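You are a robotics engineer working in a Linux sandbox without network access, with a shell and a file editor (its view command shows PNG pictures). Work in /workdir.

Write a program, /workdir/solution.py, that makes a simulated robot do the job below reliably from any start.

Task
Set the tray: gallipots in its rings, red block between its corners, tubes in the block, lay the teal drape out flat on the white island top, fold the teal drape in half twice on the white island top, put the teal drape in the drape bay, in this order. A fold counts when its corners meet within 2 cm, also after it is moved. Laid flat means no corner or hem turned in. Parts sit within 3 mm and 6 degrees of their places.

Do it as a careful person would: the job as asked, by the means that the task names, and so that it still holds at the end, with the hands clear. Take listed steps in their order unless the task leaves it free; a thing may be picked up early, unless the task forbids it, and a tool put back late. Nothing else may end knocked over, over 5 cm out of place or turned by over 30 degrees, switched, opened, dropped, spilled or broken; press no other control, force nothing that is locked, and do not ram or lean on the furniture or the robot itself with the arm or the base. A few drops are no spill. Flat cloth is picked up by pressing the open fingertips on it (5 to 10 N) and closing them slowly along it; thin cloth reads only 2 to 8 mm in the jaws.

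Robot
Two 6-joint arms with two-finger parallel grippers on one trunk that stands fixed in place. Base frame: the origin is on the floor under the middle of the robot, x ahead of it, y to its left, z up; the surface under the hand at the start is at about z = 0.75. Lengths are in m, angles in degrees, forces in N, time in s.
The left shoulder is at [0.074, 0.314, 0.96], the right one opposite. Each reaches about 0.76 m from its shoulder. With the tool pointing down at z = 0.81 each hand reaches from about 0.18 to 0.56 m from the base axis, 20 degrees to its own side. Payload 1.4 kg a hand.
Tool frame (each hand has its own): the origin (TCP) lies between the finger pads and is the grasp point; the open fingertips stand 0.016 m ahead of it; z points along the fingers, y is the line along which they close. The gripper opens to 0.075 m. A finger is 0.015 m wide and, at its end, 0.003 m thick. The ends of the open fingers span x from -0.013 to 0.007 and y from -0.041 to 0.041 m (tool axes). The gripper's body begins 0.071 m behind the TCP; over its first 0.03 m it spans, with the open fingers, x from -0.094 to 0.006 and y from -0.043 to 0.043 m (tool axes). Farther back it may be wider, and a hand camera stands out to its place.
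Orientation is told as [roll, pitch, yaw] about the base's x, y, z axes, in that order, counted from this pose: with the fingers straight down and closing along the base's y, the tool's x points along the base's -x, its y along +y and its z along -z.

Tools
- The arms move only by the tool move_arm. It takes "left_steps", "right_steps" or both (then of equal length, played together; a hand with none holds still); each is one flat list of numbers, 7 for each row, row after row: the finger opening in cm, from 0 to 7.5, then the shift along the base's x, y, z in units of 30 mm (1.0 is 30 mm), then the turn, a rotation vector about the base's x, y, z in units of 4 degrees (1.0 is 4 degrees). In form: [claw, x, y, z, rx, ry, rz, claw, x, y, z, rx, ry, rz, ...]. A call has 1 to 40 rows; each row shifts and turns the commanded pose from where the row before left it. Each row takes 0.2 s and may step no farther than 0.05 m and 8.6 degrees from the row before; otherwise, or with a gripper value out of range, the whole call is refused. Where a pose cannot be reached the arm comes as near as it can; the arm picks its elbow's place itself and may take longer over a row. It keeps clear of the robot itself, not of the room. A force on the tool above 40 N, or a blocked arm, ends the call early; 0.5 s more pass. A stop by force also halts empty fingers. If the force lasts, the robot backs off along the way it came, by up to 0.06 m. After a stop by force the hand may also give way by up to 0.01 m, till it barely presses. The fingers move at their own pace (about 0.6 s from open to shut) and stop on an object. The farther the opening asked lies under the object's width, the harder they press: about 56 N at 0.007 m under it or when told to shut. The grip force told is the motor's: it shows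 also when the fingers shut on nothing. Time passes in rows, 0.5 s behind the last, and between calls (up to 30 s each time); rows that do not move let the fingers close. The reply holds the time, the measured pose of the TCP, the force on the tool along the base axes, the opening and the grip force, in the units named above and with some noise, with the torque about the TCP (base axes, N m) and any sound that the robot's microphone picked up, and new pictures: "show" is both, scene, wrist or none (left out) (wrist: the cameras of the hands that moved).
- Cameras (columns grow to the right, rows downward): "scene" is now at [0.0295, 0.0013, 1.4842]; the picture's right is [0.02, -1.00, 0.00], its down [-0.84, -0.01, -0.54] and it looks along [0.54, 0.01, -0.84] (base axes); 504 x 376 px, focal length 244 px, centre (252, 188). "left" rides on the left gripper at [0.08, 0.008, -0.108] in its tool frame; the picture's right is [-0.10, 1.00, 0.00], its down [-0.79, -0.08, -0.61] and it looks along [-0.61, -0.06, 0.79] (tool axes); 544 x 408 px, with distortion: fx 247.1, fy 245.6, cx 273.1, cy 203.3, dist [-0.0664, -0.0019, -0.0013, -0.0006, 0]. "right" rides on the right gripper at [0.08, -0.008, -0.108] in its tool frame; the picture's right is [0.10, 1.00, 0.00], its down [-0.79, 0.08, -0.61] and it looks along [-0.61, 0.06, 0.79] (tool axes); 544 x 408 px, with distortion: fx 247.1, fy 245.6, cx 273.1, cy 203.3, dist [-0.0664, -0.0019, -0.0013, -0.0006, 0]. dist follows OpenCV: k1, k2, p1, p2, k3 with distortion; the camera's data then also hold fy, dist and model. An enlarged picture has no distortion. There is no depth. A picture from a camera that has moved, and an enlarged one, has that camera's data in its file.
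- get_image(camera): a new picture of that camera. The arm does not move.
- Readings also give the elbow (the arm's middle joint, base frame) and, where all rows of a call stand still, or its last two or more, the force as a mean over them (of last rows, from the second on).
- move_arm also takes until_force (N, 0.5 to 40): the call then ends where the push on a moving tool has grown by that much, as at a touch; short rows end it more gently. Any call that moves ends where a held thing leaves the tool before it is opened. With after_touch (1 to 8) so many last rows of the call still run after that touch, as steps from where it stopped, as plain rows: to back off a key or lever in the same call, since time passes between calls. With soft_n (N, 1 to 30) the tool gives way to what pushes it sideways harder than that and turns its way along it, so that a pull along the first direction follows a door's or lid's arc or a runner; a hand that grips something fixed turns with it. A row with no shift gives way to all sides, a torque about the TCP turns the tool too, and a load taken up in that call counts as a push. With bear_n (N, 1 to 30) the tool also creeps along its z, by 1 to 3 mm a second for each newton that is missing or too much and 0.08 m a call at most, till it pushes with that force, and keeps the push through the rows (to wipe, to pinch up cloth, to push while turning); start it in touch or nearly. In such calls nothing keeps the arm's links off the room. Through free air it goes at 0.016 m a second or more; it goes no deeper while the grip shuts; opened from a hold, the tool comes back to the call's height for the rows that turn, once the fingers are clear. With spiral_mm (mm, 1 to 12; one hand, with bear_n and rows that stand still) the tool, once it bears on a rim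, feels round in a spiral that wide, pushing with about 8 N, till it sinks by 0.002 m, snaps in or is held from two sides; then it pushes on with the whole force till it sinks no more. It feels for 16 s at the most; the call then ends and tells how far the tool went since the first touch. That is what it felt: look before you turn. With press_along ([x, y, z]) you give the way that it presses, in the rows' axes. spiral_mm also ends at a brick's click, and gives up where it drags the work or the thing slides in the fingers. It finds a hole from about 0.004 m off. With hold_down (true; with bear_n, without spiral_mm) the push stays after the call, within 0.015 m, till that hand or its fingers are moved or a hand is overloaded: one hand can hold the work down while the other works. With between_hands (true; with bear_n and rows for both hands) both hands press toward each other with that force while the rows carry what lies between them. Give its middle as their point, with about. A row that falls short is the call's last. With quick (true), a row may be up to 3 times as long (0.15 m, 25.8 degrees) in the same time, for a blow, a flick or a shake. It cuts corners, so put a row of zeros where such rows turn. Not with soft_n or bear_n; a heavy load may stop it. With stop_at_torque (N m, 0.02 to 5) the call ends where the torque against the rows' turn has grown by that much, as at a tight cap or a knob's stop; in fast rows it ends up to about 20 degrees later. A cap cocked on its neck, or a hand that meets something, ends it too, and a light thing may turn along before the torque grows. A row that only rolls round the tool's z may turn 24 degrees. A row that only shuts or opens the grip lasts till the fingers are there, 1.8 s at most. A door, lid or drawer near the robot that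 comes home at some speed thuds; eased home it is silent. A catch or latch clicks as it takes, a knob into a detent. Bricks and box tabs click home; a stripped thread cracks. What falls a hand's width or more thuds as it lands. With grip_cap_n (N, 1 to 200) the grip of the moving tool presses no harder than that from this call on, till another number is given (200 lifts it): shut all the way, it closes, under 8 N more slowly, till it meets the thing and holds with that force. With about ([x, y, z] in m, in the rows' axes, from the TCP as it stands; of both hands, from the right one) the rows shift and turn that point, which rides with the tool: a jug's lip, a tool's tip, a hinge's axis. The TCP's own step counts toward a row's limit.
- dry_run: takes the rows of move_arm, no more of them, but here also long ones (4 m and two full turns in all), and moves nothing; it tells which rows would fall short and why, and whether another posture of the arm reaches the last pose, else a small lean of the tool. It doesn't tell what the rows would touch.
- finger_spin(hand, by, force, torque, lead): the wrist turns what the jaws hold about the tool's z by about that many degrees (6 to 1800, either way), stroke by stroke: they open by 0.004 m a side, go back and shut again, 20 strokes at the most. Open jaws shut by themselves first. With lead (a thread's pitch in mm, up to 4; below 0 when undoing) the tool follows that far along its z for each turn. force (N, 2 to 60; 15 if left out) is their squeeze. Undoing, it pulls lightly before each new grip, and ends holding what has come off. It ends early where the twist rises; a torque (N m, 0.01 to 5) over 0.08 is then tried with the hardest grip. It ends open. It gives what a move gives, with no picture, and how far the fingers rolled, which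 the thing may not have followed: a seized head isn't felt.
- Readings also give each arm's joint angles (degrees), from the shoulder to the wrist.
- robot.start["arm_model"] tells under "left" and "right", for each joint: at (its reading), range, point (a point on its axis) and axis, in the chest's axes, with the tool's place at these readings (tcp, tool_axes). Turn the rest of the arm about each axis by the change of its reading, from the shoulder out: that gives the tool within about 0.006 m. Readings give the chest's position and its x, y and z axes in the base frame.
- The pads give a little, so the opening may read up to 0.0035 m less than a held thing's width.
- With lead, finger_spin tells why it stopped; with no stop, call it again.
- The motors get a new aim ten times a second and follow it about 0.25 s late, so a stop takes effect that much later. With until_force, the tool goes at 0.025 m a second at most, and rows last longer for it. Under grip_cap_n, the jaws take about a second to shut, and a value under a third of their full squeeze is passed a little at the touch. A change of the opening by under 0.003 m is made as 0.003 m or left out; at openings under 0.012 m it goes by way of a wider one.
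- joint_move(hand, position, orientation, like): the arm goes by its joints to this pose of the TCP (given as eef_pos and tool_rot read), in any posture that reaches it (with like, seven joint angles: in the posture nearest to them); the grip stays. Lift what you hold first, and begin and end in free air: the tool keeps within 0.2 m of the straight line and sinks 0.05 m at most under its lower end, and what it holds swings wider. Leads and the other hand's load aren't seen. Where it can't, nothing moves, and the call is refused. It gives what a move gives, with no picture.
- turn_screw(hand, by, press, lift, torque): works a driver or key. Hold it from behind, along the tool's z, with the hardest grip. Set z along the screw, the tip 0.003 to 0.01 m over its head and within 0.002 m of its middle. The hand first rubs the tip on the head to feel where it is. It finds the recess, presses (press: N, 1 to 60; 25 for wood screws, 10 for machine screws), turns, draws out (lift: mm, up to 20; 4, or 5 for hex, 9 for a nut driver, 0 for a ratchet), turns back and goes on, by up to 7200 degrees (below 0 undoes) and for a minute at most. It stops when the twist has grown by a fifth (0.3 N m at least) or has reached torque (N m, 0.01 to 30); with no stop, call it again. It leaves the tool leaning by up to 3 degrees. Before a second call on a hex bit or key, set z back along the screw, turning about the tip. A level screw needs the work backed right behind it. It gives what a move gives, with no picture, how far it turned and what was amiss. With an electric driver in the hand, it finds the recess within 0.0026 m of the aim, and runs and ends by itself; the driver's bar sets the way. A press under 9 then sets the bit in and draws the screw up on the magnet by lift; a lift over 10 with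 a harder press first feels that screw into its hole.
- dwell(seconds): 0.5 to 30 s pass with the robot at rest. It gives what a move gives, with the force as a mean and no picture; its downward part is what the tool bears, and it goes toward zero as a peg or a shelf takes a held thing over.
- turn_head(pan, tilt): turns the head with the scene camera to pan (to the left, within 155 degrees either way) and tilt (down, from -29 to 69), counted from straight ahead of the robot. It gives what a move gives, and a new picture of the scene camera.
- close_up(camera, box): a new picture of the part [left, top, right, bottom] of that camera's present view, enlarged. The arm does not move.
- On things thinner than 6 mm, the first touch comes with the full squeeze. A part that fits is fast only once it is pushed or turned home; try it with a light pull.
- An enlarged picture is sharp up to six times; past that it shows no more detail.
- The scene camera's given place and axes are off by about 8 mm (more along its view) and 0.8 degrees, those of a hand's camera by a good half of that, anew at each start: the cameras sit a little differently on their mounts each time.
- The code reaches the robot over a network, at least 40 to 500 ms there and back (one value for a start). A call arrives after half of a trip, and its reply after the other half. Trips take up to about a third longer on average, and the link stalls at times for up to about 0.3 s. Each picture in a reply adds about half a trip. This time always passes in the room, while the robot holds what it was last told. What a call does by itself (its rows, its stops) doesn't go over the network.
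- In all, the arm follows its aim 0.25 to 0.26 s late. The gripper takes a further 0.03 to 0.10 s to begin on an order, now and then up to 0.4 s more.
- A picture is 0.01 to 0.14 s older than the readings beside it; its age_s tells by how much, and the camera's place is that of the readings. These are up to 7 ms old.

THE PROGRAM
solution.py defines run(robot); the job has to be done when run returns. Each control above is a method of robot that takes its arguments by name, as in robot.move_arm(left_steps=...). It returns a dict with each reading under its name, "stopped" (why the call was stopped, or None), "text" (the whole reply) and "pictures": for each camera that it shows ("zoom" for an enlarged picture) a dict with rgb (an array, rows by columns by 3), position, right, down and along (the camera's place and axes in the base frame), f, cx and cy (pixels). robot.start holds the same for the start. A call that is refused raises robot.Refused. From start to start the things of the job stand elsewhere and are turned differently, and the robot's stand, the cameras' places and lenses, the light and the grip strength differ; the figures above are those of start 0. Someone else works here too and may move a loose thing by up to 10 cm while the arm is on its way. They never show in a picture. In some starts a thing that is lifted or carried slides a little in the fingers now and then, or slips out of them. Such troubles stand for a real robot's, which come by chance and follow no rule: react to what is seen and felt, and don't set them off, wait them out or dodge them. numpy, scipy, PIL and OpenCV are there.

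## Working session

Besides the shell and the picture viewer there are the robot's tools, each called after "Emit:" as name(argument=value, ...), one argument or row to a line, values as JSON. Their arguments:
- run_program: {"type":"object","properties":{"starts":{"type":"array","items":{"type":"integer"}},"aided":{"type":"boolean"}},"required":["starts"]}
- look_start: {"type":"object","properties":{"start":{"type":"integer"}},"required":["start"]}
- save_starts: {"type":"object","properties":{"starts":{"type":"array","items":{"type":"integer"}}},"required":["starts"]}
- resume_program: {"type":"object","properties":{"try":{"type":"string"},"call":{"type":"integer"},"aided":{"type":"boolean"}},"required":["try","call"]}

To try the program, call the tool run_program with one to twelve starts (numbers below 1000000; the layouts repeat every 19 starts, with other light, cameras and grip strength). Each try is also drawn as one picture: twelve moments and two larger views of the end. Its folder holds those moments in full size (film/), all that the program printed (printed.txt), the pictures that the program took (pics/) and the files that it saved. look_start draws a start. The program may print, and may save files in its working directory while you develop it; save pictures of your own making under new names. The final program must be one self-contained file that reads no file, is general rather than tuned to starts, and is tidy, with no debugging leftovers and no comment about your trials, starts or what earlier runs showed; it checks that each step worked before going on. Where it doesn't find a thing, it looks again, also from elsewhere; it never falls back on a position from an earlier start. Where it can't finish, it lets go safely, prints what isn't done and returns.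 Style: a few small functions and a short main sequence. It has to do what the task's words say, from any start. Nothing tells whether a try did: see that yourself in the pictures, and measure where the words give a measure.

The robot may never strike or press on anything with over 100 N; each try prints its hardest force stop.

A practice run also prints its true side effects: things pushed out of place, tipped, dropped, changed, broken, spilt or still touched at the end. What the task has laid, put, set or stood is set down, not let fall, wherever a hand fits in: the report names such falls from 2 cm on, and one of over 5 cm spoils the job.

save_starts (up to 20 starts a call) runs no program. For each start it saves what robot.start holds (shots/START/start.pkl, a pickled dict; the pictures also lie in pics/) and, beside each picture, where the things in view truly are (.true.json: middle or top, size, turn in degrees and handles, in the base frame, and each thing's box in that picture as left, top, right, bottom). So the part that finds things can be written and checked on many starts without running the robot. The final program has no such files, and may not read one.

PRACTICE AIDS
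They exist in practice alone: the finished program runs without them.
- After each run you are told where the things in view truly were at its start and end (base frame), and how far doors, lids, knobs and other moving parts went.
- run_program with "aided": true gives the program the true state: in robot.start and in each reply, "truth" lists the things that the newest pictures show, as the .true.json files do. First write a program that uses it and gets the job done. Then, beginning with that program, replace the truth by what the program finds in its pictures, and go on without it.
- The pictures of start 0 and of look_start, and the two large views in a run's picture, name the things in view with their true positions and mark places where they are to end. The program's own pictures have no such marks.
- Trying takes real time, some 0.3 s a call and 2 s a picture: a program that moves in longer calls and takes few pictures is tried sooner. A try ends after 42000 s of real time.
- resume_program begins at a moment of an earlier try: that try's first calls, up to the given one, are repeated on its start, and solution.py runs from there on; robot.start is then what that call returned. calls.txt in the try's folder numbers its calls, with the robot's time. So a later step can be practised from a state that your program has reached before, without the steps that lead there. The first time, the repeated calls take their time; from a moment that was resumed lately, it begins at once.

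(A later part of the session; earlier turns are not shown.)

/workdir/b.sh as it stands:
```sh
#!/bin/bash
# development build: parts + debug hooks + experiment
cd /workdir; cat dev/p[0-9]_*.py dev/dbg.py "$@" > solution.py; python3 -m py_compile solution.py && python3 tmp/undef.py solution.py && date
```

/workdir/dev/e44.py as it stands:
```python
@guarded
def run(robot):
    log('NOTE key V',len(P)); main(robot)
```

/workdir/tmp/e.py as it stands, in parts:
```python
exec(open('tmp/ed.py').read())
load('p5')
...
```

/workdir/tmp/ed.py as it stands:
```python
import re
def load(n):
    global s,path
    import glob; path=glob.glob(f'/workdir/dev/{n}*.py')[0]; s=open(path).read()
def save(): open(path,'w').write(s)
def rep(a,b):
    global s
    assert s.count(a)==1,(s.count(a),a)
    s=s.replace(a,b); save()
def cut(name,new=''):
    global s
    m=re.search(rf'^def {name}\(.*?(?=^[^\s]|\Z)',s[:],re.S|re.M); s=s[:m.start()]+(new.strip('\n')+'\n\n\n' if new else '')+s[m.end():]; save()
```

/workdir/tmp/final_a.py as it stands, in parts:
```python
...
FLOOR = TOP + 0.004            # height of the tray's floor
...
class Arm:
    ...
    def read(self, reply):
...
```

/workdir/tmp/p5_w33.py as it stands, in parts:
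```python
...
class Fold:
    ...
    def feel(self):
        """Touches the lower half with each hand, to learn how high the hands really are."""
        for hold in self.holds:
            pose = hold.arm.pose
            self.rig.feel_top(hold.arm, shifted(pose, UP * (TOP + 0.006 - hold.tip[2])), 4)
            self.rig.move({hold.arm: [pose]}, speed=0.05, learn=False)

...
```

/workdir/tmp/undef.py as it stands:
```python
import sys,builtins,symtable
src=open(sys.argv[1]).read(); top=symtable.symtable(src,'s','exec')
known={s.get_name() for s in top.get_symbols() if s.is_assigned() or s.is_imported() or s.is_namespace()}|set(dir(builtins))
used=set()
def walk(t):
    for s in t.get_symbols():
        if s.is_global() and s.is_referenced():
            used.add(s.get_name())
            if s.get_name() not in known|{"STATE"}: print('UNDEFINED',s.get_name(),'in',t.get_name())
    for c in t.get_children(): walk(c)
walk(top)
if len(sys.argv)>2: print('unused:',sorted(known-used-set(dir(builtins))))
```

```bash
cd /workdir && sed -n 1,40p dev/p3_parts.py | grep -n "TUBE\|PLACES" ; sed -n 196,367p dev/p3_parts.py; sed -n 416,470p dev/p3_parts.py; cat tmp/tt.py
```

```text
39:TUBE = Part("tube", [0.018, 0.018, 0.08], [circle(0.0068, 0.019), circle(0.0068, 0.0385)], pinkness, 0.072, 0.023, FLOOR)
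        strain = max(arm.strain(pose) for pose in poses)
        if strain == 0:
            return poses
        best = min(best, (strain, poses), key=lambda found: found[0])
    if best[1] is None:
        raise Failed(f"a place is out of the {arm.side} arm's reach")
    return best[1]


def choose_part(rig, tray, step):
    """Where the part for this step stands; all else on the table becomes an obstacle."""
    part, place = PLACES[step]
    for _ in head_views(rig):
        found = survey_parts(rig, tray)
        log('NOTE survey', [len(x) for x in found.values()])
        done = [kind.balls(tray @ frame(spot)) for kind, spot in PLACES[:step]]
        loose = [pose for pose in found[part]
                 if all(kind is not part or apart(pose[:3, 3], placed(tray, spot)) > 0.02
                        for kind, spot in PLACES[:step])]
        chosen = nearest(loose, placed(tray, place))
        if chosen is not None:
            others = [kind.balls(pose) for kind in found for pose in found[kind]
                      if apart(pose[:3, 3], chosen[:3, 3]) > 0.02]
            rig.left.obstacles = np.vstack([rim_balls(tray), *done, *others])
            return chosen
    raise Failed(f"no {part.name} was found standing free")


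def opening_for(part, pose, hand):
    return min(OPEN, part.size[np.abs(hand[:3, 1] @ pose[:3, :2]).argmax()] + 0.02)


def choose_grasp(arm, part, pose):
    """The handiest pose of the hand round a part that leaves the fingers room."""
    point = placed(pose, UP * part.grip_at)
    yaws = arm.bearing(point) + np.array([0, -25, 25, -50, 50, -75, 75])
    if part is BLOCK:
        yaws = wrapped(heading(pose[:3, 0]), 180) + np.array(V('across', [0, -90, 90]))
    hands = (hand_pose(point, yaw, lean) for yaw in yaws for lean in np.arange(0, 51, 2.5 if part is BLOCK else 5))
    free = (hand for hand in hands
            if ball_gap(finger_balls(hand, opening_for(part, pose, hand)), arm.obstacles) > -0.005 * (part is BLOCK))
    return easiest(arm, ([hand, shifted(hand, UP * 0.04), backed(hand, 0.09)] for hand in free))[0]


def check_held(arm, part):
    if np.abs(arm.width - part.size[:2]).min() > 0.005:
        raise Slipped(f"the {part.name} is not in the fingers")


def take(rig, arm, part, pose):
    """Closes in on a part, looking at it again and again, and lifts it; returns its pose in the hand."""
    hand = choose_grasp(arm, part, pose)
    arm.opening = opening_for(part, pose, hand)
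    rig.travel({arm: backed(hand, 0.09)})
    for back in (0.035, 0, None):
        view = rig.zoom(around(placed(pose, part.shape.mean(0)), 0.05), arm)
        foot, doubt = pose[:3, 3], 0.03 if back else 0.012
        seen = nearest(find_parts(view, part, foot - doubt, foot + doubt, 0.01, [] if back else [pose]), foot)
        log('NOTE see', part.name, view.n, QUALITY, None if seen is None else (seen[:3, 3] * 1000).round(1))
        if seen is None:
            raise Slipped(f"the {part.name} is not where it was seen")
        yaw = wrapped(heading(seen[:3, 0]), 180) if part is BLOCK else heading(hand[:3, 1]) - 90
        pose, twist = upright(seen[:3, 3], yaw), np.radians(wrapped(yaw - heading(hand[:3, 1]), 90))
        hand = frame(placed(seen, UP * part.grip_at), turn(UP * twist) @ hand[:3, :3])
        if back is not None:
            if rig.move({arm: [backed(hand, back)]}, speed=0.06):
                raise Slipped(f"the hand met something on its way to the {part.name}")
            rig.settle({arm: backed(hand, back)}, 0.002, 2)
    held = np.linalg.inv(arm.pose) @ pose
    held[1, 3] = 0
    rig.grip([arm], 0, grip_cap_n=20)
    log('NOTE width', arm.width, 'lean', np.degrees(np.arccos(-hand[2, 2])).round(), 'J3', np.degrees(arm.angles[2]).round())
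    check_held(arm, part)
    rig.move({arm: [shifted(hand, UP * (0.042 if part is TUBE else 0.03))]}, speed=0.05)
    check_held(arm, part)
    return held


def bring(rig, arm, part, held, tray, place):
    """Carries the part over its place, no higher than need be; returns how it is to be turned on the tray."""
    spins = {GALLIPOT: (0, -25, -50, -90), BLOCK: (0, 180), TUBE: (-50, -70, -90)}[part]
    hand = np.linalg.inv(held)
    end, = easiest(arm, ([tray @ upright(place, spin) @ hand] for spin in spins))
    start = arm.pose
    for height in TOP + np.array([0.03, 0.05, 0.07, 0.1]):
        way = np.linspace(level((start @ held)[:3, 3], height), level(placed(tray, place), height), 40)
        below = apart(way[:, None], arm.obstacles[:, :3]).min(0) < part.size[1] / 2 + arm.obstacles[:, 3] + 0.008
        if np.max(arm.obstacles[below, 2:].sum(1), initial=0) < height - 0.004:
            break
    over = shifted(end, UP * max(height - (end @ held)[2, 3], part.sunk + (0.03 if part is TUBE else 0.02)))
    rig.move({arm: [backed(start, max(0, height - (start @ held)[2, 3])), over]}, speed=0.12)
    check_held(arm, part)
    return heading((np.linalg.inv(tray) @ end @ held)[:3, 0])


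def set_aside(rig, arm, part, held, tray):
    """Sets a part down beside the tray, where it can be taken anew by its ends and with an upright hand."""
    spin = bring(rig, arm, part, held, tray, ASIDE)
    rig.move({arm: [tray @ upright(ASIDE, spin) @ np.linalg.inv(held)]}, speed=0.04)
    raise Slipped(f"the {part.name} was held too awkwardly for its place")


def watch(rig, part, pose, tray, goal, doubts, footless):
    """The poses of a part, or None, and of the tray, as the left hand sees them; both hands look at a tube."""
    points, views = np.vstack([around(placed(at, UP * 0.02), 0.055) for at in (pose, tray @ goal)]), []
    for arm in rig.arms if part is TUBE else [rig.left]:
        view = rig.zoom(points, arm)
        if part is TUBE:
            seen = sight_hole(view, tray, goal[:3, 3])
        else:
            whole = rig.look(arm)
            marks = sight_marks(whole, tray, 0.01)
            seen = whole.pose @ np.linalg.inv(marks[0]) if marks else tray
        log('NOTE place', view.n, (gap(tray @ goal, seen @ goal) * 1000).round(1)[:3])
        tray = seen if arm is rig.left else tray
        view.pose = tray @ np.linalg.inv(seen) @ view.pose
        views.append(view)
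    seen = fit_part(views, part, pose, doubts, footless)
    if seen is None and part is TUBE:
        seen = fit_part(views[1:], part, pose, doubts, footless)
    log('NOTE part', QUALITY, None if seen is None else (gap(pose, seen) * ([1000] * 3 + [57.3] * 3)).round(1))
    log(check(part, tray, pose if seen is None else seen))
    return seen, tray


def levers_of(arm, point):
    """How a point that rides with the hand moves as base, shoulder and elbow turn."""
    joints, axes, _ = arm.chain(arm.angles + arm.offsets)
    return np.cross(axes, point - joints)[:3].T


def line_up(rig, arm, foot, mouth, play):
    """Sets base and elbow so that the shoulder alone takes a point in the hand to a mouth just below it.

    Slow joints go in jerks, so this is done by trial; returns the number of trials. A blocked hand backs off.
    """
    way = np.sign(arm.way[:3])
    for count in range(80):
        point = placed(arm.pose, foot)
        levers, above = levers_of(arm, point), point[2] - mouth[2]
        short = np.linalg.solve(levers, mouth - point)
        aside = np.linalg.norm(levers - np.outer(levers[:, 1], levers[2] / levers[2, 1]), axis=0)
        step = np.clip(short * 0.7, -0.006, 0.006) * (np.abs(short) * aside > play)
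        step[1] = (np.sign(0.011 - above) + np.sign(0.002 - above)) * 0.0006 / levers[2, 1]
        log('creep', (1000 * (point - mouth)).round(1), (short * aside * 1000).round(1), np.degrees(arm.aim - arm.angles).round(2))
        if not (step.any() or way.any()) or arm.width < 0.005:
            break
        if np.abs(arm.aim - arm.angles)[:3].max() > 0.033:
            rig.move({arm: [shifted(arm.pose, UP * 0.012)]}, speed=0.05, learn=False)
            break
        rig.play({arm: [arm.aim + np.r_[step + (np.sign(step) - way) * FRICTION[:3] / 2, 0, 0, 0]]})
        way, arm.way = np.sign(step), np.zeros(6)
    log('NOTE creep', count, (1000 * (point - mouth)).round(1))
    return count


def sink(rig, arm, foot, ends):
    """Takes a point in the hand through these places with the wrist at rest; returns how far it fell short."""
    point, aim, aims = placed(arm.pose, foot), arm.aim, []
    levers = levers_of(arm, point)
    for run in np.diff([point, *ends], axis=0):
        count = 1 + int(np.linalg.norm(run) / 0.004)
        step = np.r_[np.linalg.solve(levers, run) / count, 0, 0, 0]
        way = np.sign(step) * (np.abs(step) > 0.002)
        aim, arm.way = aim + (way - arm.way) * FRICTION / 2, way
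        aims += [aim + step * (index + 1) for index in range(count)]
        aim = aims[-1]
    rig.play({arm: aims})
    log('NOTE sink', (1000 * (placed(arm.pose, foot) - ends[-1])).round(1))
    return (placed(arm.pose, foot) - ends[-1])[2]


        rig.move({arm: [hand]}, speed=0.05, learn=False)
        rig.grip([arm], 0)
        rig.move({arm: [shifted(arm.pose, unit(level(off, 0)) * 0.004)]}, speed=0.02, learn=False)
    return False


def withdraw(rig, arm):
    """Opens the fingers and takes the hand up and back to its resting place."""
    if arm.opening == 0:
        rig.grip([arm], min(OPEN, arm.width + 0.014))
    rise = max(0, TOP + 0.125 - arm.point[2])
    pose = backed(arm.pose, rise)
    if not arm.solve(pose, arm.angles)[1]:
        pose = shifted(arm.pose, unit(UP - toward(arm.bearing(arm.point))) * rise)
    rig.move({arm: [pose]}, speed=0.12)
    rig.travel({arm: rest_pose(arm)})


def set_part(rig, tray, step):
    part, place = PLACES[step]
    arm = rig.left
    for _ in range(6):
        try:
            pose = choose_part(rig, tray, step)
            if part is TUBE:
                rig.travel({rig.right: hand_pose(placed(tray, place) + UP * 0.16 - toward(50) * 0.19, 50, 17)})
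            held = take(rig, arm, part, pose)
            if part is BLOCK and not (held[1, 1] > 0.7 and arm.reaches(tray @ frame(place) @ np.linalg.inv(held))):
                set_aside(rig, arm, part, held, tray)
            goal = upright(place, bring(rig, arm, part, held, tray, place))
            seated = sits(rig, arm, part, put(rig, arm, part, held, tray, goal), goal)
        except Slipped:
            log('NOTE key SLIPPED', sys.exc_info()[1])
            seated = False
        for hand in rig.arms if part is TUBE else [arm]:
            withdraw(rig, hand)
        if seated:
            return
    raise Failed(f"a {part.name} would not sit in its place")


def set_tray(rig, tray):
    for step in range(len(PLACES)):
        set_part(rig, tray, step)
        log(stage(rig, tray, f'part{step}'))
    parts = [part.balls(tray @ frame(place)) for part, place in PLACES]
    for arm in rig.arms:
        arm.obstacles = np.vstack([rim_balls(tray), *parts]) + [0, 0, 0, 0.003]
    rig.grip([rig.left], OPEN, grip_cap_n=200)
import pickle,glob,sys,numpy as np
for r in sorted(sum((glob.glob(f'runs/{a}*') for a in sys.argv[1:]),[])):
    out=[]
    for f in sorted(glob.glob(r+'/view_*.pkl')):
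        v=pickle.load(open(f,'rb'))
        if 'flushing tube' not in v['truth']: continue
        b=np.array(v['truth']['red tube block'][0]['centre'])
        s=[(((np.array(t['centre'])-b)*1000).round().astype(int).tolist(),t['tilt']) for t in v['truth']['flushing tube'] if abs(t['centre'][1]-b[1])<0.05 and b[2]>.766]
        if s and (not out or out[-1][1]!=s): out.append((v['n'],s))
    print(r)
    for o in out: print('   ',*o)
```

```bash
cd /workdir && python3 tmp/tt.py 156_start188 156_start191 | cut -c1-200; grep -n "NOTE\|DUMP" runs/156_start188/log.txt | sed -n '/part3/,/part4/p' | cut -c1-150
```

```text
runs/156_start188
    127 [([-3, -15, 88], 1)]
    139 [([3, -18, 64], 4)]
    145 [([0, -16, 31], 0)]
    165 [([0, -16, 31], 0), ([2, 13, 82], 2)]
    172 [([0, -16, 31], 0), ([4, 14, 63], 3)]
    178 [([-2, -18, 31], 6), ([0, 16, 31], 0)]
    179 [([-2, -18, 31], 6), ([0, 15, 31], 0)]
    185 [([-2, -18, 31], 5), ([0, 16, 31], 0)]
    314 [([-2, -18, 31], 5)]
    318 [([-2, -18, 31], 5), ([0, 16, 31], 0)]
    344 [([-2, -18, 31], 5)]
    363 [([-2, -18, 31], 5), ([0, 16, 31], 0)]
runs/156_start191
    138 [([-1, -15, 86], 1)]
    147 [([2, -18, 63], 3)]
    153 [([3, -19, 63], 4)]
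    159 [([0, -16, 31], 0)]
    181 [([0, -16, 31], 0), ([2, 16, 82], 1)]
    186 [([0, -16, 31], 0), ([3, 13, 63], 3)]
    192 [([0, -16, 31], 0), ([3, 13, 64], 3)]
    201 [([0, -16, 31], 0), ([3, 14, 62], 3)]
    202 [([0, -16, 31], 0), ([4, 14, 62], 3)]
    207 [([1, -15, 31], 0), ([0, 16, 31], 0)]
    388 [([1, -15, 31], 0)]
    392 [([1, -15, 31], 0), ([0, 16, 31], 0)]
    394 [([1, -15, 31], 0)]
    399 [([1, -15, 31], 0), ([0, 16, 31], 0)]
270:DUMP part3 at call 150
273:NOTE survey [2, 1, 1]
277:NOTE see tube 155 [54] [545.5 389.4 750.7]
281:NOTE see tube 158 [53] [542.8 391.  754.6]
285:NOTE see tube 161 [56] [538.7 390.8 759. ]
287:NOTE width 0.0168 lean 15.0 J3 65.0
291:NOTE place 165 [ 0.2 -0.5  0.3]
293:NOTE place 166 [-0.5 -2.8 -2.7]
294:NOTE part [37, 75] [ 2.6 -4.1 -0.6 -0.9 -0.7  0. ]
295:NOTE    true-est [ 0.2 -0.6 -0.5] tilt 2
306:NOTE creep 4 [ 4.  -3.4  9.3]
308:NOTE place 172 [-0.4 -0.3  0. ]
310:NOTE place 173 [-0.4 -2.7 -2.6]
311:NOTE part [60, 76] [ 0.5 -0.6  0.6 -0.7 -0.2 -0.1]
312:NOTE    true-est [ 0.5  0.3 -0.9] tilt 3
314:NOTE creep 0 [ 5.  -3.6  9.9]
316:NOTE sink [-2.5  1.5 -1.9]
318:NOTE sink [-1.2  1.4 -0.2]
322:NOTE sits tube 0.4972355
324:NOTE sits tube 0.31656834
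329:DUMP part4 at call 183
```

```bash
cd /workdir && python3 - <<'E'
exec(open('tmp/ed.py').read())
load('p3')
rep("pinkness, 0.072, 0.023, FLOOR)","pinkness, 0.075, 0.023, FLOOR)")
E
./b.sh dev/d0.py dev/e44.py
```

```text
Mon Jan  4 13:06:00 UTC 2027
```

Emit:
run_program(
  starts=[181,182,186,187,188,191,193,194,173,157,168,164],
  aided=true,
)

```text
start 181: the program ran to its end; ended at 214 s after 155 calls; force stops 0; side effects: none; picture: runs/157_start181/film.png
truly, at the start (base frame, m): steel gallipot middle [0.323, 0.312, 0.765], turned 144.0 degrees; steel gallipot middle [0.421, 0.3, 0.765], turned -82.0 degrees; red tube block middle [0.497, 0.337, 0.764], turned -100.0 degrees; flushing tube middle [0.571, 0.342, 0.794], turned -99.0 degrees; flushing tube middle [0.615, 0.335, 0.794], turned -99.0 degrees; teal drape middle [0.485, -0.261, 0.756], its own corners [[0.338, -0.164, 0.751], [0.444, -0.501, 0.751], [0.605, -0.347, 0.751], [0.507, -0.026, 0.751]], 47% lying open; white island top top [0.525, -0.215, 0.75], turned -90.0 degrees; drape bay top [0.536, 0.13, 0.754], turned -90.0 degrees; transfer tray middle [0.478, 0.13, 0.76], turned -90.0 degrees; island labels drawer middle [0.41, 0.065, 0.617], slid to 0.0 (shut 0.0, open 0.361); white tube stand middle [0.593, 0.339, 0.763], turned -99.0 degrees
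truly, at the end (base frame, m): steel gallipot middle [0.349, 0.149, 0.769], turned 140.0 degrees; steel gallipot middle [0.378, 0.209, 0.774], turned -80.0 degrees; red tube block middle [0.497, 0.337, 0.764], turned -100.0 degrees; flushing tube middle [0.571, 0.342, 0.794], turned -99.0 degrees; flushing tube middle [0.615, 0.335, 0.794], turned -99.0 degrees; teal drape middle [0.485, -0.261, 0.756], its own corners [[0.338, -0.164, 0.751], [0.444, -0.501, 0.751], [0.605, -0.347, 0.751], [0.507, -0.026, 0.751]], 47% lying open; white island top top [0.525, -0.215, 0.75], turned -90.0 degrees; drape bay top [0.536, 0.13, 0.754], turned -90.0 degrees; island denuding drawer middle [0.41, -0.545, 0.617], slid to 0.0 (shut 0.0, open 0.361)
truly, parts that move: island labels drawer slides from 0 (shut) to 361 (open) mm: 0 at the start, 0 to 0 on the way, 0 at the end; island denuding drawer slides from 0 (shut) to 361 (open) mm: 0 at the start, 0 to 0 on the way, 0 at the end; island tissue drawer slides from 0 (shut) to 361 (open) mm: 0 at the start, 0 to 0 on the way, 0 at the end
Stopped because the gallipot does not go into its place. Not done: set the tray, lay the drape out flat, fold the drape in half, turn it for the second fold, fold it in half again, put the drape in its bay.

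start 182: the program ran to its end; ended at 652 s after 392 calls; force stops 0; side effects: none; picture: runs/157_start182/film.png
truly, at the start (base frame, m): steel gallipot middle [0.26, 0.421, 0.765], turned 161.0 degrees; steel gallipot middle [0.35, 0.411, 0.765], turned -94.0 degrees; red tube block middle [0.465, 0.419, 0.764], turned 109.0 degrees; flushing tube middle [0.581, 0.422, 0.794], turned -111.0 degrees; flushing tube middle [0.623, 0.407, 0.794], turned -111.0 degrees; teal drape middle [0.469, -0.171, 0.756], its own corners [[0.376, -0.021, 0.751], [0.332, -0.371, 0.751], [0.543, -0.3, 0.751], [0.587, 0.035, 0.751]], 47% lying open; white island top top [0.475, -0.115, 0.75], turned -90.0 degrees; drape bay top [0.486, 0.23, 0.754], turned -90.0 degrees; transfer tray middle [0.428, 0.23, 0.76], turned -90.0 degrees; island labels drawer middle [0.36, 0.165, 0.617], slid to 0.0 (shut 0.0, open 0.361); white tube stand middle [0.602, 0.414, 0.763], turned -111.0 degrees
truly, at the end (base frame, m): steel gallipot middle [0.299, 0.318, 0.769], turned 132.0 degrees; steel gallipot middle [0.3, 0.249, 0.769], turned -115.0 degrees; red tube block middle [0.3, 0.156, 0.768], turned 89.0 degrees; flushing tube middle [0.299, 0.14, 0.799], turned -172.0 degrees; flushing tube middle [0.3, 0.172, 0.799], turned -169.0 degrees; teal drape middle [0.485, 0.228, 0.76], its own corners [[0.565, 0.122, 0.757], [0.569, 0.128, 0.757], [0.553, 0.12, 0.76], [0.562, 0.126, 0.755]], 25% lying open; white island top top [0.475, -0.115, 0.75], turned -90.0 degrees; drape bay top [0.486, 0.23, 0.754], turned -90.0 degrees; yellow carry incubator lid middle [0.329, -0.855, 0.913], turned to -0.0 degrees (shut 0.0, open 95.0); yellow carry incubator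 middle [0.34, -0.855, 0.838], turned 90.0 degrees; island denuding drawer middle [0.36, -0.445, 0.617], slid to 0.0 (shut 0.0, open 0.361); yellow carry incubator power switch middle [0.472, -0.793, 0.807], turned to -11.0 degrees (shut -11.0, open 11.0); yellow carry incubator latch middle [0.447, -0.855, 0.933], turned to 0.0 degrees (shut 0.0, open 90.0); transfer tray middle [0.428, 0.23, 0.76], turned -90.0 degrees
truly, parts that move: island labels drawer slides from 0 (shut) to 361 (open) mm: 0 at the start, 0 to 0 on the way, 0 at the end; island denuding drawer slides from 0 (shut) to 361 (open) mm: 0 at the start, 0 to 0 on the way, 0 at the end; yellow carry incubator lid turns from 0 (shut) to 95 (open) degrees: -0 at the start, -0 to -0 on the way, -0 at the end; yellow carry incubator latch turns from 0 (shut) to 90 (open) degrees: 0 at the start, 0 to 0 on the way, 0 at the end; island tissue drawer slides from 0 (shut) to 361 (open) mm: 0 at the start, 0 to 0 on the way, 0 at the end; island fourth cable flap turns from 0 (shut) to 95 (open) degrees: -0 at the start, -0 to -0 on the way, -0 at the end; island blocks drawer slides from 0 (shut) to 361 (open) mm: 0 at the start, 0 to 0 on the way, 0 at the end; island third cable flap turns from 0 (shut) to 95 (open) degrees: -0 at the start, -0 to -0 on the way, -0 at the end

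start 186: the program ran to its end; ended at 750 s after 481 calls; force stops 0; side effects: none; picture: runs/157_start186/film.png
truly, at the start (base frame, m): steel gallipot middle [0.284, 0.257, 0.765], turned -91.0 degrees; steel gallipot middle [0.36, 0.287, 0.765], turned 32.0 degrees; red tube block middle [0.437, 0.266, 0.764], turned -104.0 degrees; flushing tube middle [0.498, 0.283, 0.794], turned -99.0 degrees; flushing tube middle [0.542, 0.276, 0.794], turned -99.0 degrees; teal drape middle [0.414, -0.339, 0.756], its own corners [[0.265, -0.245, 0.751], [0.379, -0.579, 0.751], [0.537, -0.422, 0.751], [0.43, -0.102, 0.751]], 48% lying open; white island top top [0.475, -0.265, 0.75], turned -90.0 degrees; drape bay top [0.486, 0.08, 0.754], turned -90.0 degrees; transfer tray middle [0.428, 0.08, 0.76], turned -90.0 degrees; white tube stand middle [0.52, 0.279, 0.763], turned -99.0 degrees; island labels drawer middle [0.36, 0.015, 0.617], slid to 0.0 (shut 0.0, open 0.361)
truly, at the end (base frame, m): steel gallipot middle [0.3, 0.098, 0.769], turned -75.0 degrees; steel gallipot middle [0.299, 0.168, 0.769], turned 35.0 degrees; red tube block middle [0.3, 0.004, 0.768], turned -90.0 degrees; flushing tube middle [0.301, -0.011, 0.799], turned -147.0 degrees; flushing tube middle [0.301, 0.02, 0.799], turned -145.0 degrees; teal drape middle [0.473, 0.079, 0.76], its own corners [[0.54, -0.038, 0.757], [0.544, -0.026, 0.758], [0.534, -0.027, 0.761], [0.538, -0.039, 0.755]], 25% lying open; white island top top [0.475, -0.265, 0.75], turned -90.0 degrees; drape bay top [0.486, 0.08, 0.754], turned -90.0 degrees; island denuding drawer middle [0.36, -0.595, 0.617], slid to 0.0 (shut 0.0, open 0.361)
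truly, parts that move: island labels drawer slides from 0 (shut) to 361 (open) mm: 0 at the start, 0 to 0 on the way, 0 at the end; island denuding drawer slides from 0 (shut) to 361 (open) mm: 0 at the start, 0 to 0 on the way, 0 at the end; island blocks drawer slides from 0 (shut) to 361 (open) mm: 0 at the start, 0 to 0 on the way, 0 at the end; island third cable flap turns from 0 (shut) to 95 (open) degrees: -0 at the start, -0 to -0 on the way, -0 at the end; island fourth cable flap turns from 0 (shut) to 95 (open) degrees: -0 at the start, -0 to -0 on the way, -0 at the end

start 187: the program ran to its end; ended at 604 s after 410 calls; force stops 0; side effects: none; picture: runs/157_start187/film.png
truly, at the start (base frame, m): steel gallipot middle [0.262, 0.363, 0.765], turned -61.0 degrees; steel gallipot middle [0.371, 0.385, 0.765], turned -90.0 degrees; red tube block middle [0.444, 0.384, 0.764], turned -98.0 degrees; flushing tube middle [0.533, 0.353, 0.794], turned -83.0 degrees; flushing tube middle [0.577, 0.358, 0.794], turned -83.0 degrees; teal drape middle [0.407, -0.274, 0.756], its own corners [[0.333, -0.114, 0.751], [0.246, -0.456, 0.751], [0.464, -0.411, 0.751], [0.549, -0.084, 0.751]], 48% lying open; drape bay top [0.486, 0.18, 0.754], turned -90.0 degrees; transfer tray middle [0.428, 0.18, 0.76], turned -90.0 degrees; island labels drawer middle [0.36, 0.115, 0.617], slid to 0.0 (shut 0.0, open 0.361); white tube stand middle [0.555, 0.356, 0.763], turned -83.0 degrees
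truly, at the end (base frame, m): steel gallipot middle [0.299, 0.198, 0.769], turned -76.0 degrees; steel gallipot middle [0.3, 0.268, 0.77], turned -105.0 degrees; red tube block middle [0.3, 0.106, 0.768], turned -89.0 degrees; flushing tube middle [0.3, 0.09, 0.799], turned -139.0 degrees; flushing tube middle [0.299, 0.122, 0.799], turned -140.0 degrees; teal drape middle [0.482, 0.19, 0.761], its own corners [[0.566, 0.086, 0.757], [0.571, 0.094, 0.757], [0.567, 0.093, 0.76], [0.559, 0.087, 0.755]], 25% lying open; white island top top [0.475, -0.165, 0.75], turned -90.0 degrees; drape bay top [0.486, 0.18, 0.754], turned -90.0 degrees; island denuding drawer middle [0.36, -0.495, 0.617], slid to 0.0 (shut 0.0, open 0.361); yellow carry incubator lid middle [0.329, -0.905, 0.913], turned to -0.0 degrees (shut 0.0, open 95.0); yellow carry incubator middle [0.34, -0.905, 0.838], turned 90.0 degrees; yellow carry incubator power switch middle [0.472, -0.843, 0.807], turned to -11.0 degrees (shut -11.0, open 11.0); yellow carry incubator latch middle [0.447, -0.905, 0.933], turned to 0.0 degrees (shut 0.0, open 90.0)
truly, parts that move: island labels drawer slides from 0 (shut) to 361 (open) mm: 0 at the start, 0 to 0 on the way, 0 at the end; island denuding drawer slides from 0 (shut) to 361 (open) mm: 0 at the start, 0 to 0 on the way, 0 at the end; yellow carry incubator lid turns from 0 (shut) to 95 (open) degrees: -0 at the start, -0 to -0 on the way, -0 at the end; island tissue drawer slides from 0 (shut) to 361 (open) mm: 0 at the start, 0 to 0 on the way, 0 at the end; island fourth cable flap turns from 0 (shut) to 95 (open) degrees: -0 at the start, -0 to -0 on the way, -0 at the end; island blocks drawer slides from 0 (shut) to 361 (open) mm: 0 at the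 start, 0 to 0 on the way, 0 at the end; island third cable flap turns from 0 (shut) to 95 (open) degrees: -0 at the start, -0 to -0 on the way, -0 at the end; yellow carry incubator latch turns from 0 (shut) to 90 (open) degrees: 0 at the start, 0 to 0 on the way, 0 at the end

start 188: the program ran to its end; ended at 602 s after 413 calls; force stops 0; side effects: none; picture: runs/157_start188/film.png
truly, at the start (base frame, m): steel gallipot middle [0.27, 0.384, 0.765], turned -102.0 degrees; steel gallipot middle [0.338, 0.396, 0.765], turned 77.0 degrees; red tube block middle [0.433, 0.363, 0.764], turned -89.0 degrees; flushing tube middle [0.504, 0.361, 0.794], turned -74.0 degrees; flushing tube middle [0.546, 0.373, 0.794], turned -74.0 degrees; teal drape middle [0.376, -0.252, 0.756], its own corners [[0.3, -0.092, 0.751], [0.216, -0.435, 0.751], [0.434, -0.387, 0.751], [0.516, -0.061, 0.751]], 48% lying open; white island top top [0.475, -0.165, 0.75], turned -90.0 degrees; drape bay top [0.486, 0.18, 0.754], turned -90.0 degrees; transfer tray middle [0.428, 0.18, 0.76], turned -90.0 degrees; island labels drawer middle [0.36, 0.115, 0.617], slid to 0.0 (shut 0.0, open 0.361); white tube stand middle [0.525, 0.367, 0.763], turned -74.0 degrees
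truly, at the end (base frame, m): steel gallipot middle [0.3, 0.198, 0.769], turned -125.0 degrees; steel gallipot middle [0.3, 0.268, 0.769], turned 58.0 degrees; red tube block middle [0.299, 0.105, 0.768], turned -90.0 degrees; flushing tube middle [0.3, 0.09, 0.799], turned -128.0 degrees; flushing tube middle [0.299, 0.121, 0.799], turned -133.0 degrees; teal drape middle [0.477, 0.182, 0.761], its own corners [[0.555, 0.075, 0.757], [0.558, 0.078, 0.757], [0.546, 0.076, 0.76], [0.554, 0.077, 0.755]], 24% lying open; white island top top [0.475, -0.165, 0.75], turned -90.0 degrees; drape bay top [0.486, 0.18, 0.754], turned -90.0 degrees; island denuding drawer middle [0.36, -0.495, 0.617], slid to 0.0 (shut 0.0, open 0.361); yellow carry incubator lid middle [0.329, -0.905, 0.913], turned to -0.0 degrees (shut 0.0, open 95.0); white tube stand middle [0.523, 0.366, 0.763], turned -74.0 degrees; yellow carry incubator middle [0.34, -0.905, 0.838], turned 90.0 degrees
truly, parts that move: island labels drawer slides from 0 (shut) to 361 (open) mm: 0 at the start, 0 to 0 on the way, 0 at the end; island denuding drawer slides from 0 (shut) to 361 (open) mm: 0 at the start, 0 to 0 on the way, 0 at the end; yellow carry incubator lid turns from 0 (shut) to 95 (open) degrees: -0 at the start, -0 to -0 on the way, -0 at the end; island tissue drawer slides from 0 (shut) to 361 (open) mm: 0 at the start, 0 to 0 on the way, 0 at the end; island blocks drawer slides from 0 (shut) to 361 (open) mm: 0 at the start, 0 to 0 on the way, 0 at the end; island fourth cable flap turns from 0 (shut) to 95 (open) degrees: -0 at the start, -0 to -0 on the way, -0 at the end; island third cable flap turns from 0 (shut) to 95 (open) degrees: -0 at the start, -0 to -0 on the way, -0 at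 the end

start 191: the program ran to its end; ended at 698 s after 432 calls; force stops 0; side effects: none; picture: runs/157_start191/film.png
truly, at the start (base frame, m): steel gallipot middle [0.282, 0.377, 0.765], turned 84.0 degrees; steel gallipot middle [0.344, 0.351, 0.765], turned -84.0 degrees; red tube block middle [0.429, 0.376, 0.764], turned -93.0 degrees; flushing tube middle [0.496, 0.386, 0.794], turned -88.0 degrees; flushing tube middle [0.54, 0.387, 0.794], turned -88.0 degrees; teal drape middle [0.413, -0.225, 0.756], its own corners [[0.325, -0.072, 0.751], [0.269, -0.42, 0.751], [0.482, -0.356, 0.751], [0.538, -0.023, 0.752]], 47% lying open; white island top top [0.475, -0.165, 0.75], turned -90.0 degrees; drape bay top [0.486, 0.18, 0.754], turned -90.0 degrees; white tube stand middle [0.518, 0.387, 0.763], turned -88.0 degrees; transfer tray middle [0.428, 0.18, 0.76], turned -90.0 degrees; island labels drawer middle [0.36, 0.115, 0.617], slid to 0.0 (shut 0.0, open 0.361)
truly, at the end (base frame, m): steel gallipot middle [0.301, 0.267, 0.769], turned 65.0 degrees; steel gallipot middle [0.301, 0.198, 0.769], turned -119.0 degrees; red tube block middle [0.299, 0.106, 0.768], turned -90.0 degrees; flushing tube middle [0.3, 0.09, 0.799], turned -149.0 degrees; flushing tube middle [0.299, 0.122, 0.799], turned -149.0 degrees; teal drape middle [0.478, 0.185, 0.76], its own corners [[0.558, 0.08, 0.756], [0.556, 0.081, 0.758], [0.554, 0.079, 0.759], [0.551, 0.077, 0.755]], 26% lying open; white island top top [0.475, -0.165, 0.75], turned -90.0 degrees; drape bay top [0.486, 0.18, 0.754], turned -90.0 degrees; island denuding drawer middle [0.36, -0.495, 0.617], slid to 0.0 (shut 0.0, open 0.361); yellow carry incubator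 lid middle [0.329, -0.905, 0.913], turned to -0.0 degrees (shut 0.0, open 95.0); white tube stand middle [0.516, 0.387, 0.763], turned -88.0 degrees; yellow carry incubator middle [0.34, -0.905, 0.838], turned 90.0 degrees
truly, parts that move: island labels drawer slides from 0 (shut) to 361 (open) mm: 0 at the start, 0 to 0 on the way, 0 at the end; island denuding drawer slides from 0 (shut) to 361 (open) mm: 0 at the start, 0 to 0 on the way, 0 at the end; yellow carry incubator lid turns from 0 (shut) to 95 (open) degrees: -0 at the start, -0 to -0 on the way, -0 at the end; island tissue drawer slides from 0 (shut) to 361 (open) mm: 0 at the start, 0 to 0 on the way, 0 at the end; yellow carry incubator power switch turns from -11 (shut) to 11 (open) degrees: -11 at the start, -11 to -11 on the way, -11 at the end; island blocks drawer slides from 0 (shut) to 361 (open) mm: 0 at the start, 0 to 0 on the way, 0 at the end; island fourth cable flap turns from 0 (shut) to 95 (open) degrees: -0 at the start, -0 to -0 on the way, -0 at the end; island third cable flap turns from 0 (shut) to 95 (open) degrees: -0 at the start, -0 to -0 on the way, -0 at the end

start 193: the program ran to its end; ended at 393 s after 400 calls; force stops 0; side effects: none; picture: runs/157_start193/film.png
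truly, at the start (base frame, m): steel gallipot middle [0.314, 0.423, 0.765], turned 122.0 degrees; steel gallipot middle [0.399, 0.449, 0.765], turned -63.0 degrees; red tube block middle [0.531, 0.421, 0.764], turned -99.0 degrees; flushing tube middle [0.629, 0.447, 0.794], turned -86.0 degrees; flushing tube middle [0.673, 0.45, 0.794], turned -86.0 degrees; teal drape middle [0.429, -0.178, 0.756], its own corners [[0.363, -0.015, 0.751], [0.259, -0.352, 0.751], [0.479, -0.318, 0.751], [0.58, 0.004, 0.751]], 47% lying open; white island top top [0.525, -0.115, 0.75], turned -90.0 degrees; drape bay top [0.536, 0.23, 0.754], turned -90.0 degrees; transfer tray middle [0.478, 0.23, 0.76], turned -90.0 degrees; island labels drawer middle [0.41, 0.165, 0.617], slid to 0.0 (shut 0.0, open 0.361)
truly, at the end (base frame, m): steel gallipot middle [0.35, 0.247, 0.769], turned 77.0 degrees; steel gallipot middle [0.351, 0.318, 0.769], turned -88.0 degrees; red tube block middle [0.353, 0.156, 0.771], turned -98.0 degrees; flushing tube middle [0.401, 0.121, 0.772], turned -166.0 degrees; flushing tube middle [0.672, 0.45, 0.794], turned -86.0 degrees; teal drape middle [0.429, -0.178, 0.756], its own corners [[0.363, -0.015, 0.751], [0.259, -0.352, 0.751], [0.479, -0.318, 0.751], [0.58, 0.004, 0.751]], 47% lying open; white island top top [0.525, -0.115, 0.75], turned -90.0 degrees; drape bay top [0.536, 0.23, 0.754], turned -90.0 degrees; yellow carry incubator lid middle [0.379, -0.855, 0.913], turned to -0.0 degrees (shut 0.0, open 95.0); yellow carry incubator middle [0.39, -0.855, 0.838], turned 90.0 degrees; island denuding drawer middle [0.41, -0.445, 0.617], slid to 0.0 (shut 0.0, open 0.361); yellow carry incubator latch middle [0.497, -0.855, 0.933], turned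 to 0.0 degrees (shut 0.0, open 90.0); transfer tray middle [0.478, 0.23, 0.76], turned -90.0 degrees
truly, parts that move: island labels drawer slides from 0 (shut) to 361 (open) mm: 0 at the start, 0 to 0 on the way, 0 at the end; island denuding drawer slides from 0 (shut) to 361 (open) mm: 0 at the start, 0 to 0 on the way, 0 at the end; yellow carry incubator lid turns from 0 (shut) to 95 (open) degrees: -0 at the start, -0 to -0 on the way, -0 at the end; island tissue drawer slides from 0 (shut) to 361 (open) mm: 0 at the start, 0 to 0 on the way, 0 at the end; yellow carry incubator latch turns from 0 (shut) to 90 (open) degrees: 0 at the start, 0 to 0 on the way, 0 at the end
Stopped because the tube does not go into its place. Not done: set the tray, lay the drape out flat, fold the drape in half, turn it for the second fold, fold it in half again, put the drape in its bay.

start 194: the program ran to its end; ended at 757 s after 456 calls; force stops 0; side effects: none; picture: runs/157_start194/film.png
truly, at the start (base frame, m): steel gallipot middle [0.306, 0.308, 0.765], turned -158.0 degrees; steel gallipot middle [0.438, 0.328, 0.765], turned -105.0 degrees; red tube block middle [0.497, 0.331, 0.764], turned -91.0 degrees; flushing tube middle [0.553, 0.345, 0.794], turned -90.0 degrees; flushing tube middle [0.597, 0.345, 0.794], turned -90.0 degrees; teal drape middle [0.443, -0.259, 0.756], its own corners [[0.305, -0.148, 0.751], [0.378, -0.493, 0.751], [0.554, -0.357, 0.751], [0.486, -0.026, 0.751]], 47% lying open; white island top top [0.525, -0.215, 0.75], turned -90.0 degrees; drape bay top [0.536, 0.13, 0.754], turned -90.0 degrees; transfer tray middle [0.478, 0.13, 0.76], turned -90.0 degrees; island labels drawer middle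 [0.41, 0.065, 0.617], slid to 0.0 (shut 0.0, open 0.361); white tube stand middle [0.575, 0.345, 0.763], turned -90.0 degrees
truly, at the end (base frame, m): steel gallipot middle [0.35, 0.149, 0.769], turned -161.0 degrees; steel gallipot middle [0.349, 0.218, 0.769], turned -106.0 degrees; red tube block middle [0.35, 0.055, 0.768], turned -89.0 degrees; flushing tube middle [0.35, 0.039, 0.799], turned -146.0 degrees; flushing tube middle [0.35, 0.071, 0.799], turned -147.0 degrees; teal drape middle [0.54, 0.138, 0.76], its own corners [[0.631, 0.039, 0.757], [0.627, 0.036, 0.758], [0.622, 0.042, 0.761], [0.622, 0.04, 0.755]], 25% lying open; white island top top [0.525, -0.215, 0.75], turned -90.0 degrees; drape bay top [0.536, 0.13, 0.754], turned -90.0 degrees; island denuding drawer middle [0.41, -0.545, 0.617], slid to 0.0 (shut 0.0, open 0.361)
truly, parts that move: island labels drawer slides from 0 (shut) to 361 (open) mm: 0 at the start, 0 to 0 on the way, 0 at the end; island denuding drawer slides from 0 (shut) to 361 (open) mm: 0 at the start, 0 to 0 on the way, 0 at the end; island tissue drawer slides from 0 (shut) to 361 (open) mm: 0 at the start, 0 to 0 on the way, 0 at the end; island blocks drawer slides from 0 (shut) to 361 (open) mm: 0 at the start, 0 to 0 on the way, 0 at the end; island fourth cable flap turns from 0 (shut) to 95 (open) degrees: -0 at the start, -0 to -0 on the way, -0 at the end; island third cable flap turns from 0 (shut) to 95 (open) degrees: -0 at the start, -0 to -0 on the way, -0 at the end

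start 173: the program ran to its end; ended at 709 s after 440 calls; force stops 0; side effects: none; picture: runs/157_start173/film.png
truly, at the start (base frame, m): steel gallipot middle [0.286, 0.352, 0.765], turned -104.0 degrees; steel gallipot middle [0.37, 0.327, 0.765], turned -84.0 degrees; red tube block middle [0.484, 0.326, 0.764], turned -111.0 degrees; flushing tube middle [0.573, 0.314, 0.794], turned -62.0 degrees; flushing tube middle [0.612, 0.335, 0.794], turned -62.0 degrees; teal drape middle [0.353, -0.274, 0.756], its own corners [[0.236, -0.142, 0.751], [0.249, -0.494, 0.751], [0.446, -0.39, 0.751], [0.435, -0.053, 0.751]], 48% lying open; white island top top [0.475, -0.215, 0.75], turned -90.0 degrees; drape bay top [0.486, 0.13, 0.754], turned -90.0 degrees; transfer tray middle [0.428, 0.13, 0.76], turned -90.0 degrees; island labels drawer middle [0.36, 0.065, 0.617], slid to 0.0 (shut 0.0, open 0.361)
truly, at the end (base frame, m): steel gallipot middle [0.3, 0.217, 0.769], turned -116.0 degrees; steel gallipot middle [0.3, 0.148, 0.769], turned -88.0 degrees; red tube block middle [0.299, 0.056, 0.768], turned -91.0 degrees; flushing tube middle [0.299, 0.04, 0.799], turned -113.0 degrees; flushing tube middle [0.299, 0.072, 0.799], turned -115.0 degrees; teal drape middle [0.485, 0.131, 0.76], its own corners [[0.575, 0.034, 0.757], [0.565, 0.024, 0.755], [0.559, 0.029, 0.761], [0.572, 0.037, 0.755]], 25% lying open; white island top top [0.475, -0.215, 0.75], turned -90.0 degrees; drape bay top [0.486, 0.13, 0.754], turned -90.0 degrees; island denuding drawer middle [0.36, -0.545, 0.617], slid to 0.0 (shut 0.0, open 0.361)
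truly, parts that move: island labels drawer slides from 0 (shut) to 361 (open) mm: 0 at the start, 0 to 0 on the way, 0 at the end; island denuding drawer slides from 0 (shut) to 361 (open) mm: 0 at the start, 0 to 0 on the way, 0 at the end; yellow carry incubator lid turns from 0 (shut) to 95 (open) degrees: -0 at the start, -0 to -0 on the way, -0 at the end; island tissue drawer slides from 0 (shut) to 361 (open) mm: 0 at the start, 0 to 0 on the way, 0 at the end; island blocks drawer slides from 0 (shut) to 361 (open) mm: 0 at the start, 0 to 0 on the way, 0 at the end; island fourth cable flap turns from 0 (shut) to 95 (open) degrees: -0 at the start, -0 to -0 on the way, -0 at the end; island third cable flap turns from 0 (shut) to 95 (open) degrees: -0 at the start, -0 to -0 on the way, -0 at the end

start 157: the program ran to its end; ended at 732 s after 420 calls; force stops 0; side effects: none; picture: runs/157_start157/film.png
truly, at the start (base frame, m): steel gallipot middle [0.297, 0.436, 0.765], turned -108.0 degrees; steel gallipot middle [0.391, 0.409, 0.765], turned -100.0 degrees; red tube block middle [0.505, 0.425, 0.764], turned -90.0 degrees; flushing tube middle [0.578, 0.427, 0.794], turned -68.0 degrees; flushing tube middle [0.619, 0.443, 0.794], turned -68.0 degrees; teal drape middle [0.461, -0.187, 0.756], its own corners [[0.399, -0.021, 0.751], [0.286, -0.355, 0.751], [0.508, -0.327, 0.751], [0.617, -0.009, 0.751]], 48% lying open; white island top top [0.525, -0.115, 0.75], turned -90.0 degrees; drape bay top [0.536, 0.23, 0.754], turned -90.0 degrees; transfer tray middle [0.478, 0.23, 0.76], turned -90.0 degrees; white tube stand middle [0.599, 0.435, 0.763], turned -68.0 degrees; island labels drawer middle [0.41,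 0.165, 0.617], slid to 0.0 (shut 0.0, open 0.361)
truly, at the end (base frame, m): steel gallipot middle [0.35, 0.318, 0.77], turned -136.0 degrees; steel gallipot middle [0.349, 0.247, 0.769], turned -118.0 degrees; red tube block middle [0.349, 0.156, 0.768], turned -90.0 degrees; flushing tube middle [0.349, 0.14, 0.799], turned -129.0 degrees; flushing tube middle [0.348, 0.172, 0.799], turned -128.0 degrees; teal drape middle [0.539, 0.244, 0.76], its own corners [[0.641, 0.153, 0.757], [0.619, 0.148, 0.758], [0.62, 0.157, 0.76], [0.634, 0.156, 0.755]], 25% lying open; white island top top [0.525, -0.115, 0.75], turned -90.0 degrees; drape bay top [0.536, 0.23, 0.754], turned -90.0 degrees; yellow carry incubator lid middle [0.379, -0.855, 0.913], turned to -0.0 degrees (shut 0.0, open 95.0); yellow carry incubator middle [0.39, -0.855, 0.838], turned 90.0 degrees; island denuding drawer middle [0.41, -0.445, 0.617], slid to 0.0 (shut 0.0, open 0.361)
truly, parts that move: island labels drawer slides from 0 (shut) to 361 (open) mm: 0 at the start, 0 to 0 on the way, 0 at the end; yellow carry incubator lid turns from 0 (shut) to 95 (open) degrees: -0 at the start, -0 to -0 on the way, -0 at the end; island denuding drawer slides from 0 (shut) to 361 (open) mm: 0 at the start, 0 to 0 on the way, 0 at the end; island tissue drawer slides from 0 (shut) to 361 (open) mm: 0 at the start, 0 to 0 on the way, 0 at the end; island fourth cable flap turns from 0 (shut) to 95 (open) degrees: -0 at the start, -0 to -0 on the way, -0 at the end; island blocks drawer slides from 0 (shut) to 361 (open) mm: 0 at the start, 0 to 0 on the way, 0 at the end; island third cable flap turns from 0 (shut) to 95 (open) degrees: -0 at the start, -0 to -0 on the way, -0 at the end; yellow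 carry incubator latch turns from 0 (shut) to 90 (open) degrees: 0 at the start, 0 to 0 on the way, 0 at the end

start 168: the program ran to its end; ended at 795 s after 433 calls; force stops 0; side effects: none; picture: runs/157_start168/film.png
truly, at the start (base frame, m): steel gallipot middle [0.262, 0.363, 0.765], turned -61.0 degrees; steel gallipot middle [0.371, 0.385, 0.765], turned -90.0 degrees; red tube block middle [0.444, 0.384, 0.764], turned -98.0 degrees; flushing tube middle [0.533, 0.353, 0.794], turned -83.0 degrees; flushing tube middle [0.577, 0.358, 0.794], turned -83.0 degrees; teal drape middle [0.407, -0.274, 0.756], its own corners [[0.333, -0.114, 0.751], [0.246, -0.456, 0.751], [0.464, -0.411, 0.751], [0.549, -0.084, 0.751]], 48% lying open; white island top top [0.475, -0.165, 0.75], turned -90.0 degrees; drape bay top [0.486, 0.18, 0.754], turned -90.0 degrees; transfer tray middle [0.428, 0.18, 0.76], turned -90.0 degrees; white tube stand middle [0.555, 0.356, 0.763], turned -83.0 degrees; island labels drawer middle [0.36, 0.115, 0.617], slid to 0.0 (shut 0.0, open 0.361)
truly, at the end (base frame, m): steel gallipot middle [0.301, 0.198, 0.769], turned -76.0 degrees; steel gallipot middle [0.3, 0.268, 0.77], turned -105.0 degrees; red tube block middle [0.299, 0.105, 0.768], turned -90.0 degrees; flushing tube middle [0.299, 0.09, 0.799], turned -141.0 degrees; flushing tube middle [0.299, 0.121, 0.799], turned -139.0 degrees; teal drape middle [0.481, 0.192, 0.76], its own corners [[0.562, 0.087, 0.756], [0.572, 0.094, 0.756], [0.565, 0.095, 0.76], [0.553, 0.088, 0.755]], 25% lying open; white island top top [0.475, -0.165, 0.75], turned -90.0 degrees; drape bay top [0.486, 0.18, 0.754], turned -90.0 degrees; island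 denuding drawer middle [0.36, -0.495, 0.617], slid to 0.0 (shut 0.0, open 0.361); yellow carry incubator lid middle [0.329, -0.905, 0.913], turned to -0.0 degrees (shut 0.0, open 95.0); yellow carry incubator middle [0.34, -0.905, 0.838], turned 90.0 degrees; yellow carry incubator power switch middle [0.472, -0.843, 0.807], turned to -11.0 degrees (shut -11.0, open 11.0)
truly, parts that move: island labels drawer slides from 0 (shut) to 361 (open) mm: 0 at the start, 0 to 0 on the way, 0 at the end; island denuding drawer slides from 0 (shut) to 361 (open) mm: 0 at the start, 0 to 0 on the way, 0 at the end; yellow carry incubator lid turns from 0 (shut) to 95 (open) degrees: -0 at the start, -0 to -0 on the way, -0 at the end; island tissue drawer slides from 0 (shut) to 361 (open) mm: 0 at the start, 0 to 0 on the way, 0 at the end; island fourth cable flap turns from 0 (shut) to 95 (open) degrees: -0 at the start, -0 to -0 on the way, -0 at the end; yellow carry incubator latch turns from 0 (shut) to 90 (open) degrees: 0 at the start, 0 to 0 on the way, 0 at the end; island blocks drawer slides from 0 (shut) to 361 (open) mm: 0 at the start, 0 to 0 on the way, 0 at the end; island third cable flap turns from 0 (shut) to 95 (open) degrees: -0 at the start, -0 to -0 on the way, -0 at the end

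start 164: the program ran to its end; ended at 674 s after 414 calls; force stops 0; side effects: none; picture: runs/157_start164/film.png
truly, at the start (base frame, m): steel gallipot middle [0.283, 0.428, 0.765], turned 62.0 degrees; steel gallipot middle [0.395, 0.436, 0.765], turned -93.0 degrees; red tube block middle [0.462, 0.448, 0.764], turned -90.0 degrees; flushing tube middle [0.583, 0.406, 0.794], turned -89.0 degrees; flushing tube middle [0.627, 0.407, 0.794], turned -89.0 degrees; teal drape middle [0.436, -0.18, 0.756], its own corners [[0.328, -0.041, 0.751], [0.319, -0.394, 0.751], [0.522, -0.301, 0.751], [0.532, 0.036, 0.751]], 48% lying open; white island top top [0.475, -0.115, 0.75], turned -90.0 degrees; drape bay top [0.486, 0.23, 0.754], turned -90.0 degrees; transfer tray middle [0.428, 0.23, 0.76], turned -90.0 degrees; island labels drawer middle [0.36, 0.165, 0.617], slid to 0.0 (shut 0.0, open 0.361)
truly, at the end (base frame, m): steel gallipot middle [0.301, 0.248, 0.769], turned 31.0 degrees; steel gallipot middle [0.299, 0.318, 0.769], turned -115.0 degrees; red tube block middle [0.3, 0.156, 0.768], turned -90.0 degrees; flushing tube middle [0.3, 0.14, 0.799], turned -150.0 degrees; flushing tube middle [0.299, 0.171, 0.799], turned -146.0 degrees; teal drape middle [0.487, 0.242, 0.76], its own corners [[0.571, 0.131, 0.763], [0.579, 0.161, 0.758], [0.566, 0.152, 0.761], [0.569, 0.134, 0.755]], 26% lying open; white island top top [0.475, -0.115, 0.75], turned -90.0 degrees; drape bay top [0.486, 0.23, 0.754], turned -90.0 degrees; yellow carry incubator lid middle [0.329, -0.855, 0.913], turned to -0.0 degrees (shut 0.0, open 95.0); yellow carry incubator middle [0.34, -0.855, 0.838], turned 90.0 degrees; island denuding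 drawer middle [0.36, -0.445, 0.617], slid to 0.0 (shut 0.0, open 0.361); yellow carry incubator power switch middle [0.472, -0.793, 0.807], turned to -11.0 degrees (shut -11.0, open 11.0); transfer tray middle [0.428, 0.23, 0.76], turned -90.0 degrees; yellow carry incubator latch middle [0.447, -0.855, 0.933], turned to 0.0 degrees (shut 0.0, open 90.0)
truly, parts that move: island labels drawer slides from 0 (shut) to 361 (open) mm: 0 at the start, 0 to 0 on the way, 0 at the end; island denuding drawer slides from 0 (shut) to 361 (open) mm: 0 at the start, 0 to 0 on the way, 0 at the end; yellow carry incubator lid turns from 0 (shut) to 95 (open) degrees: -0 at the start, -0 to -0 on the way, -0 at the end; yellow carry incubator latch turns from 0 (shut) to 90 (open) degrees: 0 at the start, 0 to 0 on the way, 0 at the end; island tissue drawer slides from 0 (shut) to 361 (open) mm: 0 at the start, 0 to 0 on the way, 0 at the end; island fourth cable flap turns from 0 (shut) to 95 (open) degrees: -0 at the start, -0 to -0 on the way, -0 at the end; island blocks drawer slides from 0 (shut) to 361 (open) mm: 0 at the start, 0 to 0 on the way, 0 at the end; island third cable flap turns from 0 (shut) to 95 (open) degrees: -0 at the start, -0 to -0 on the way, -0 at the end
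```

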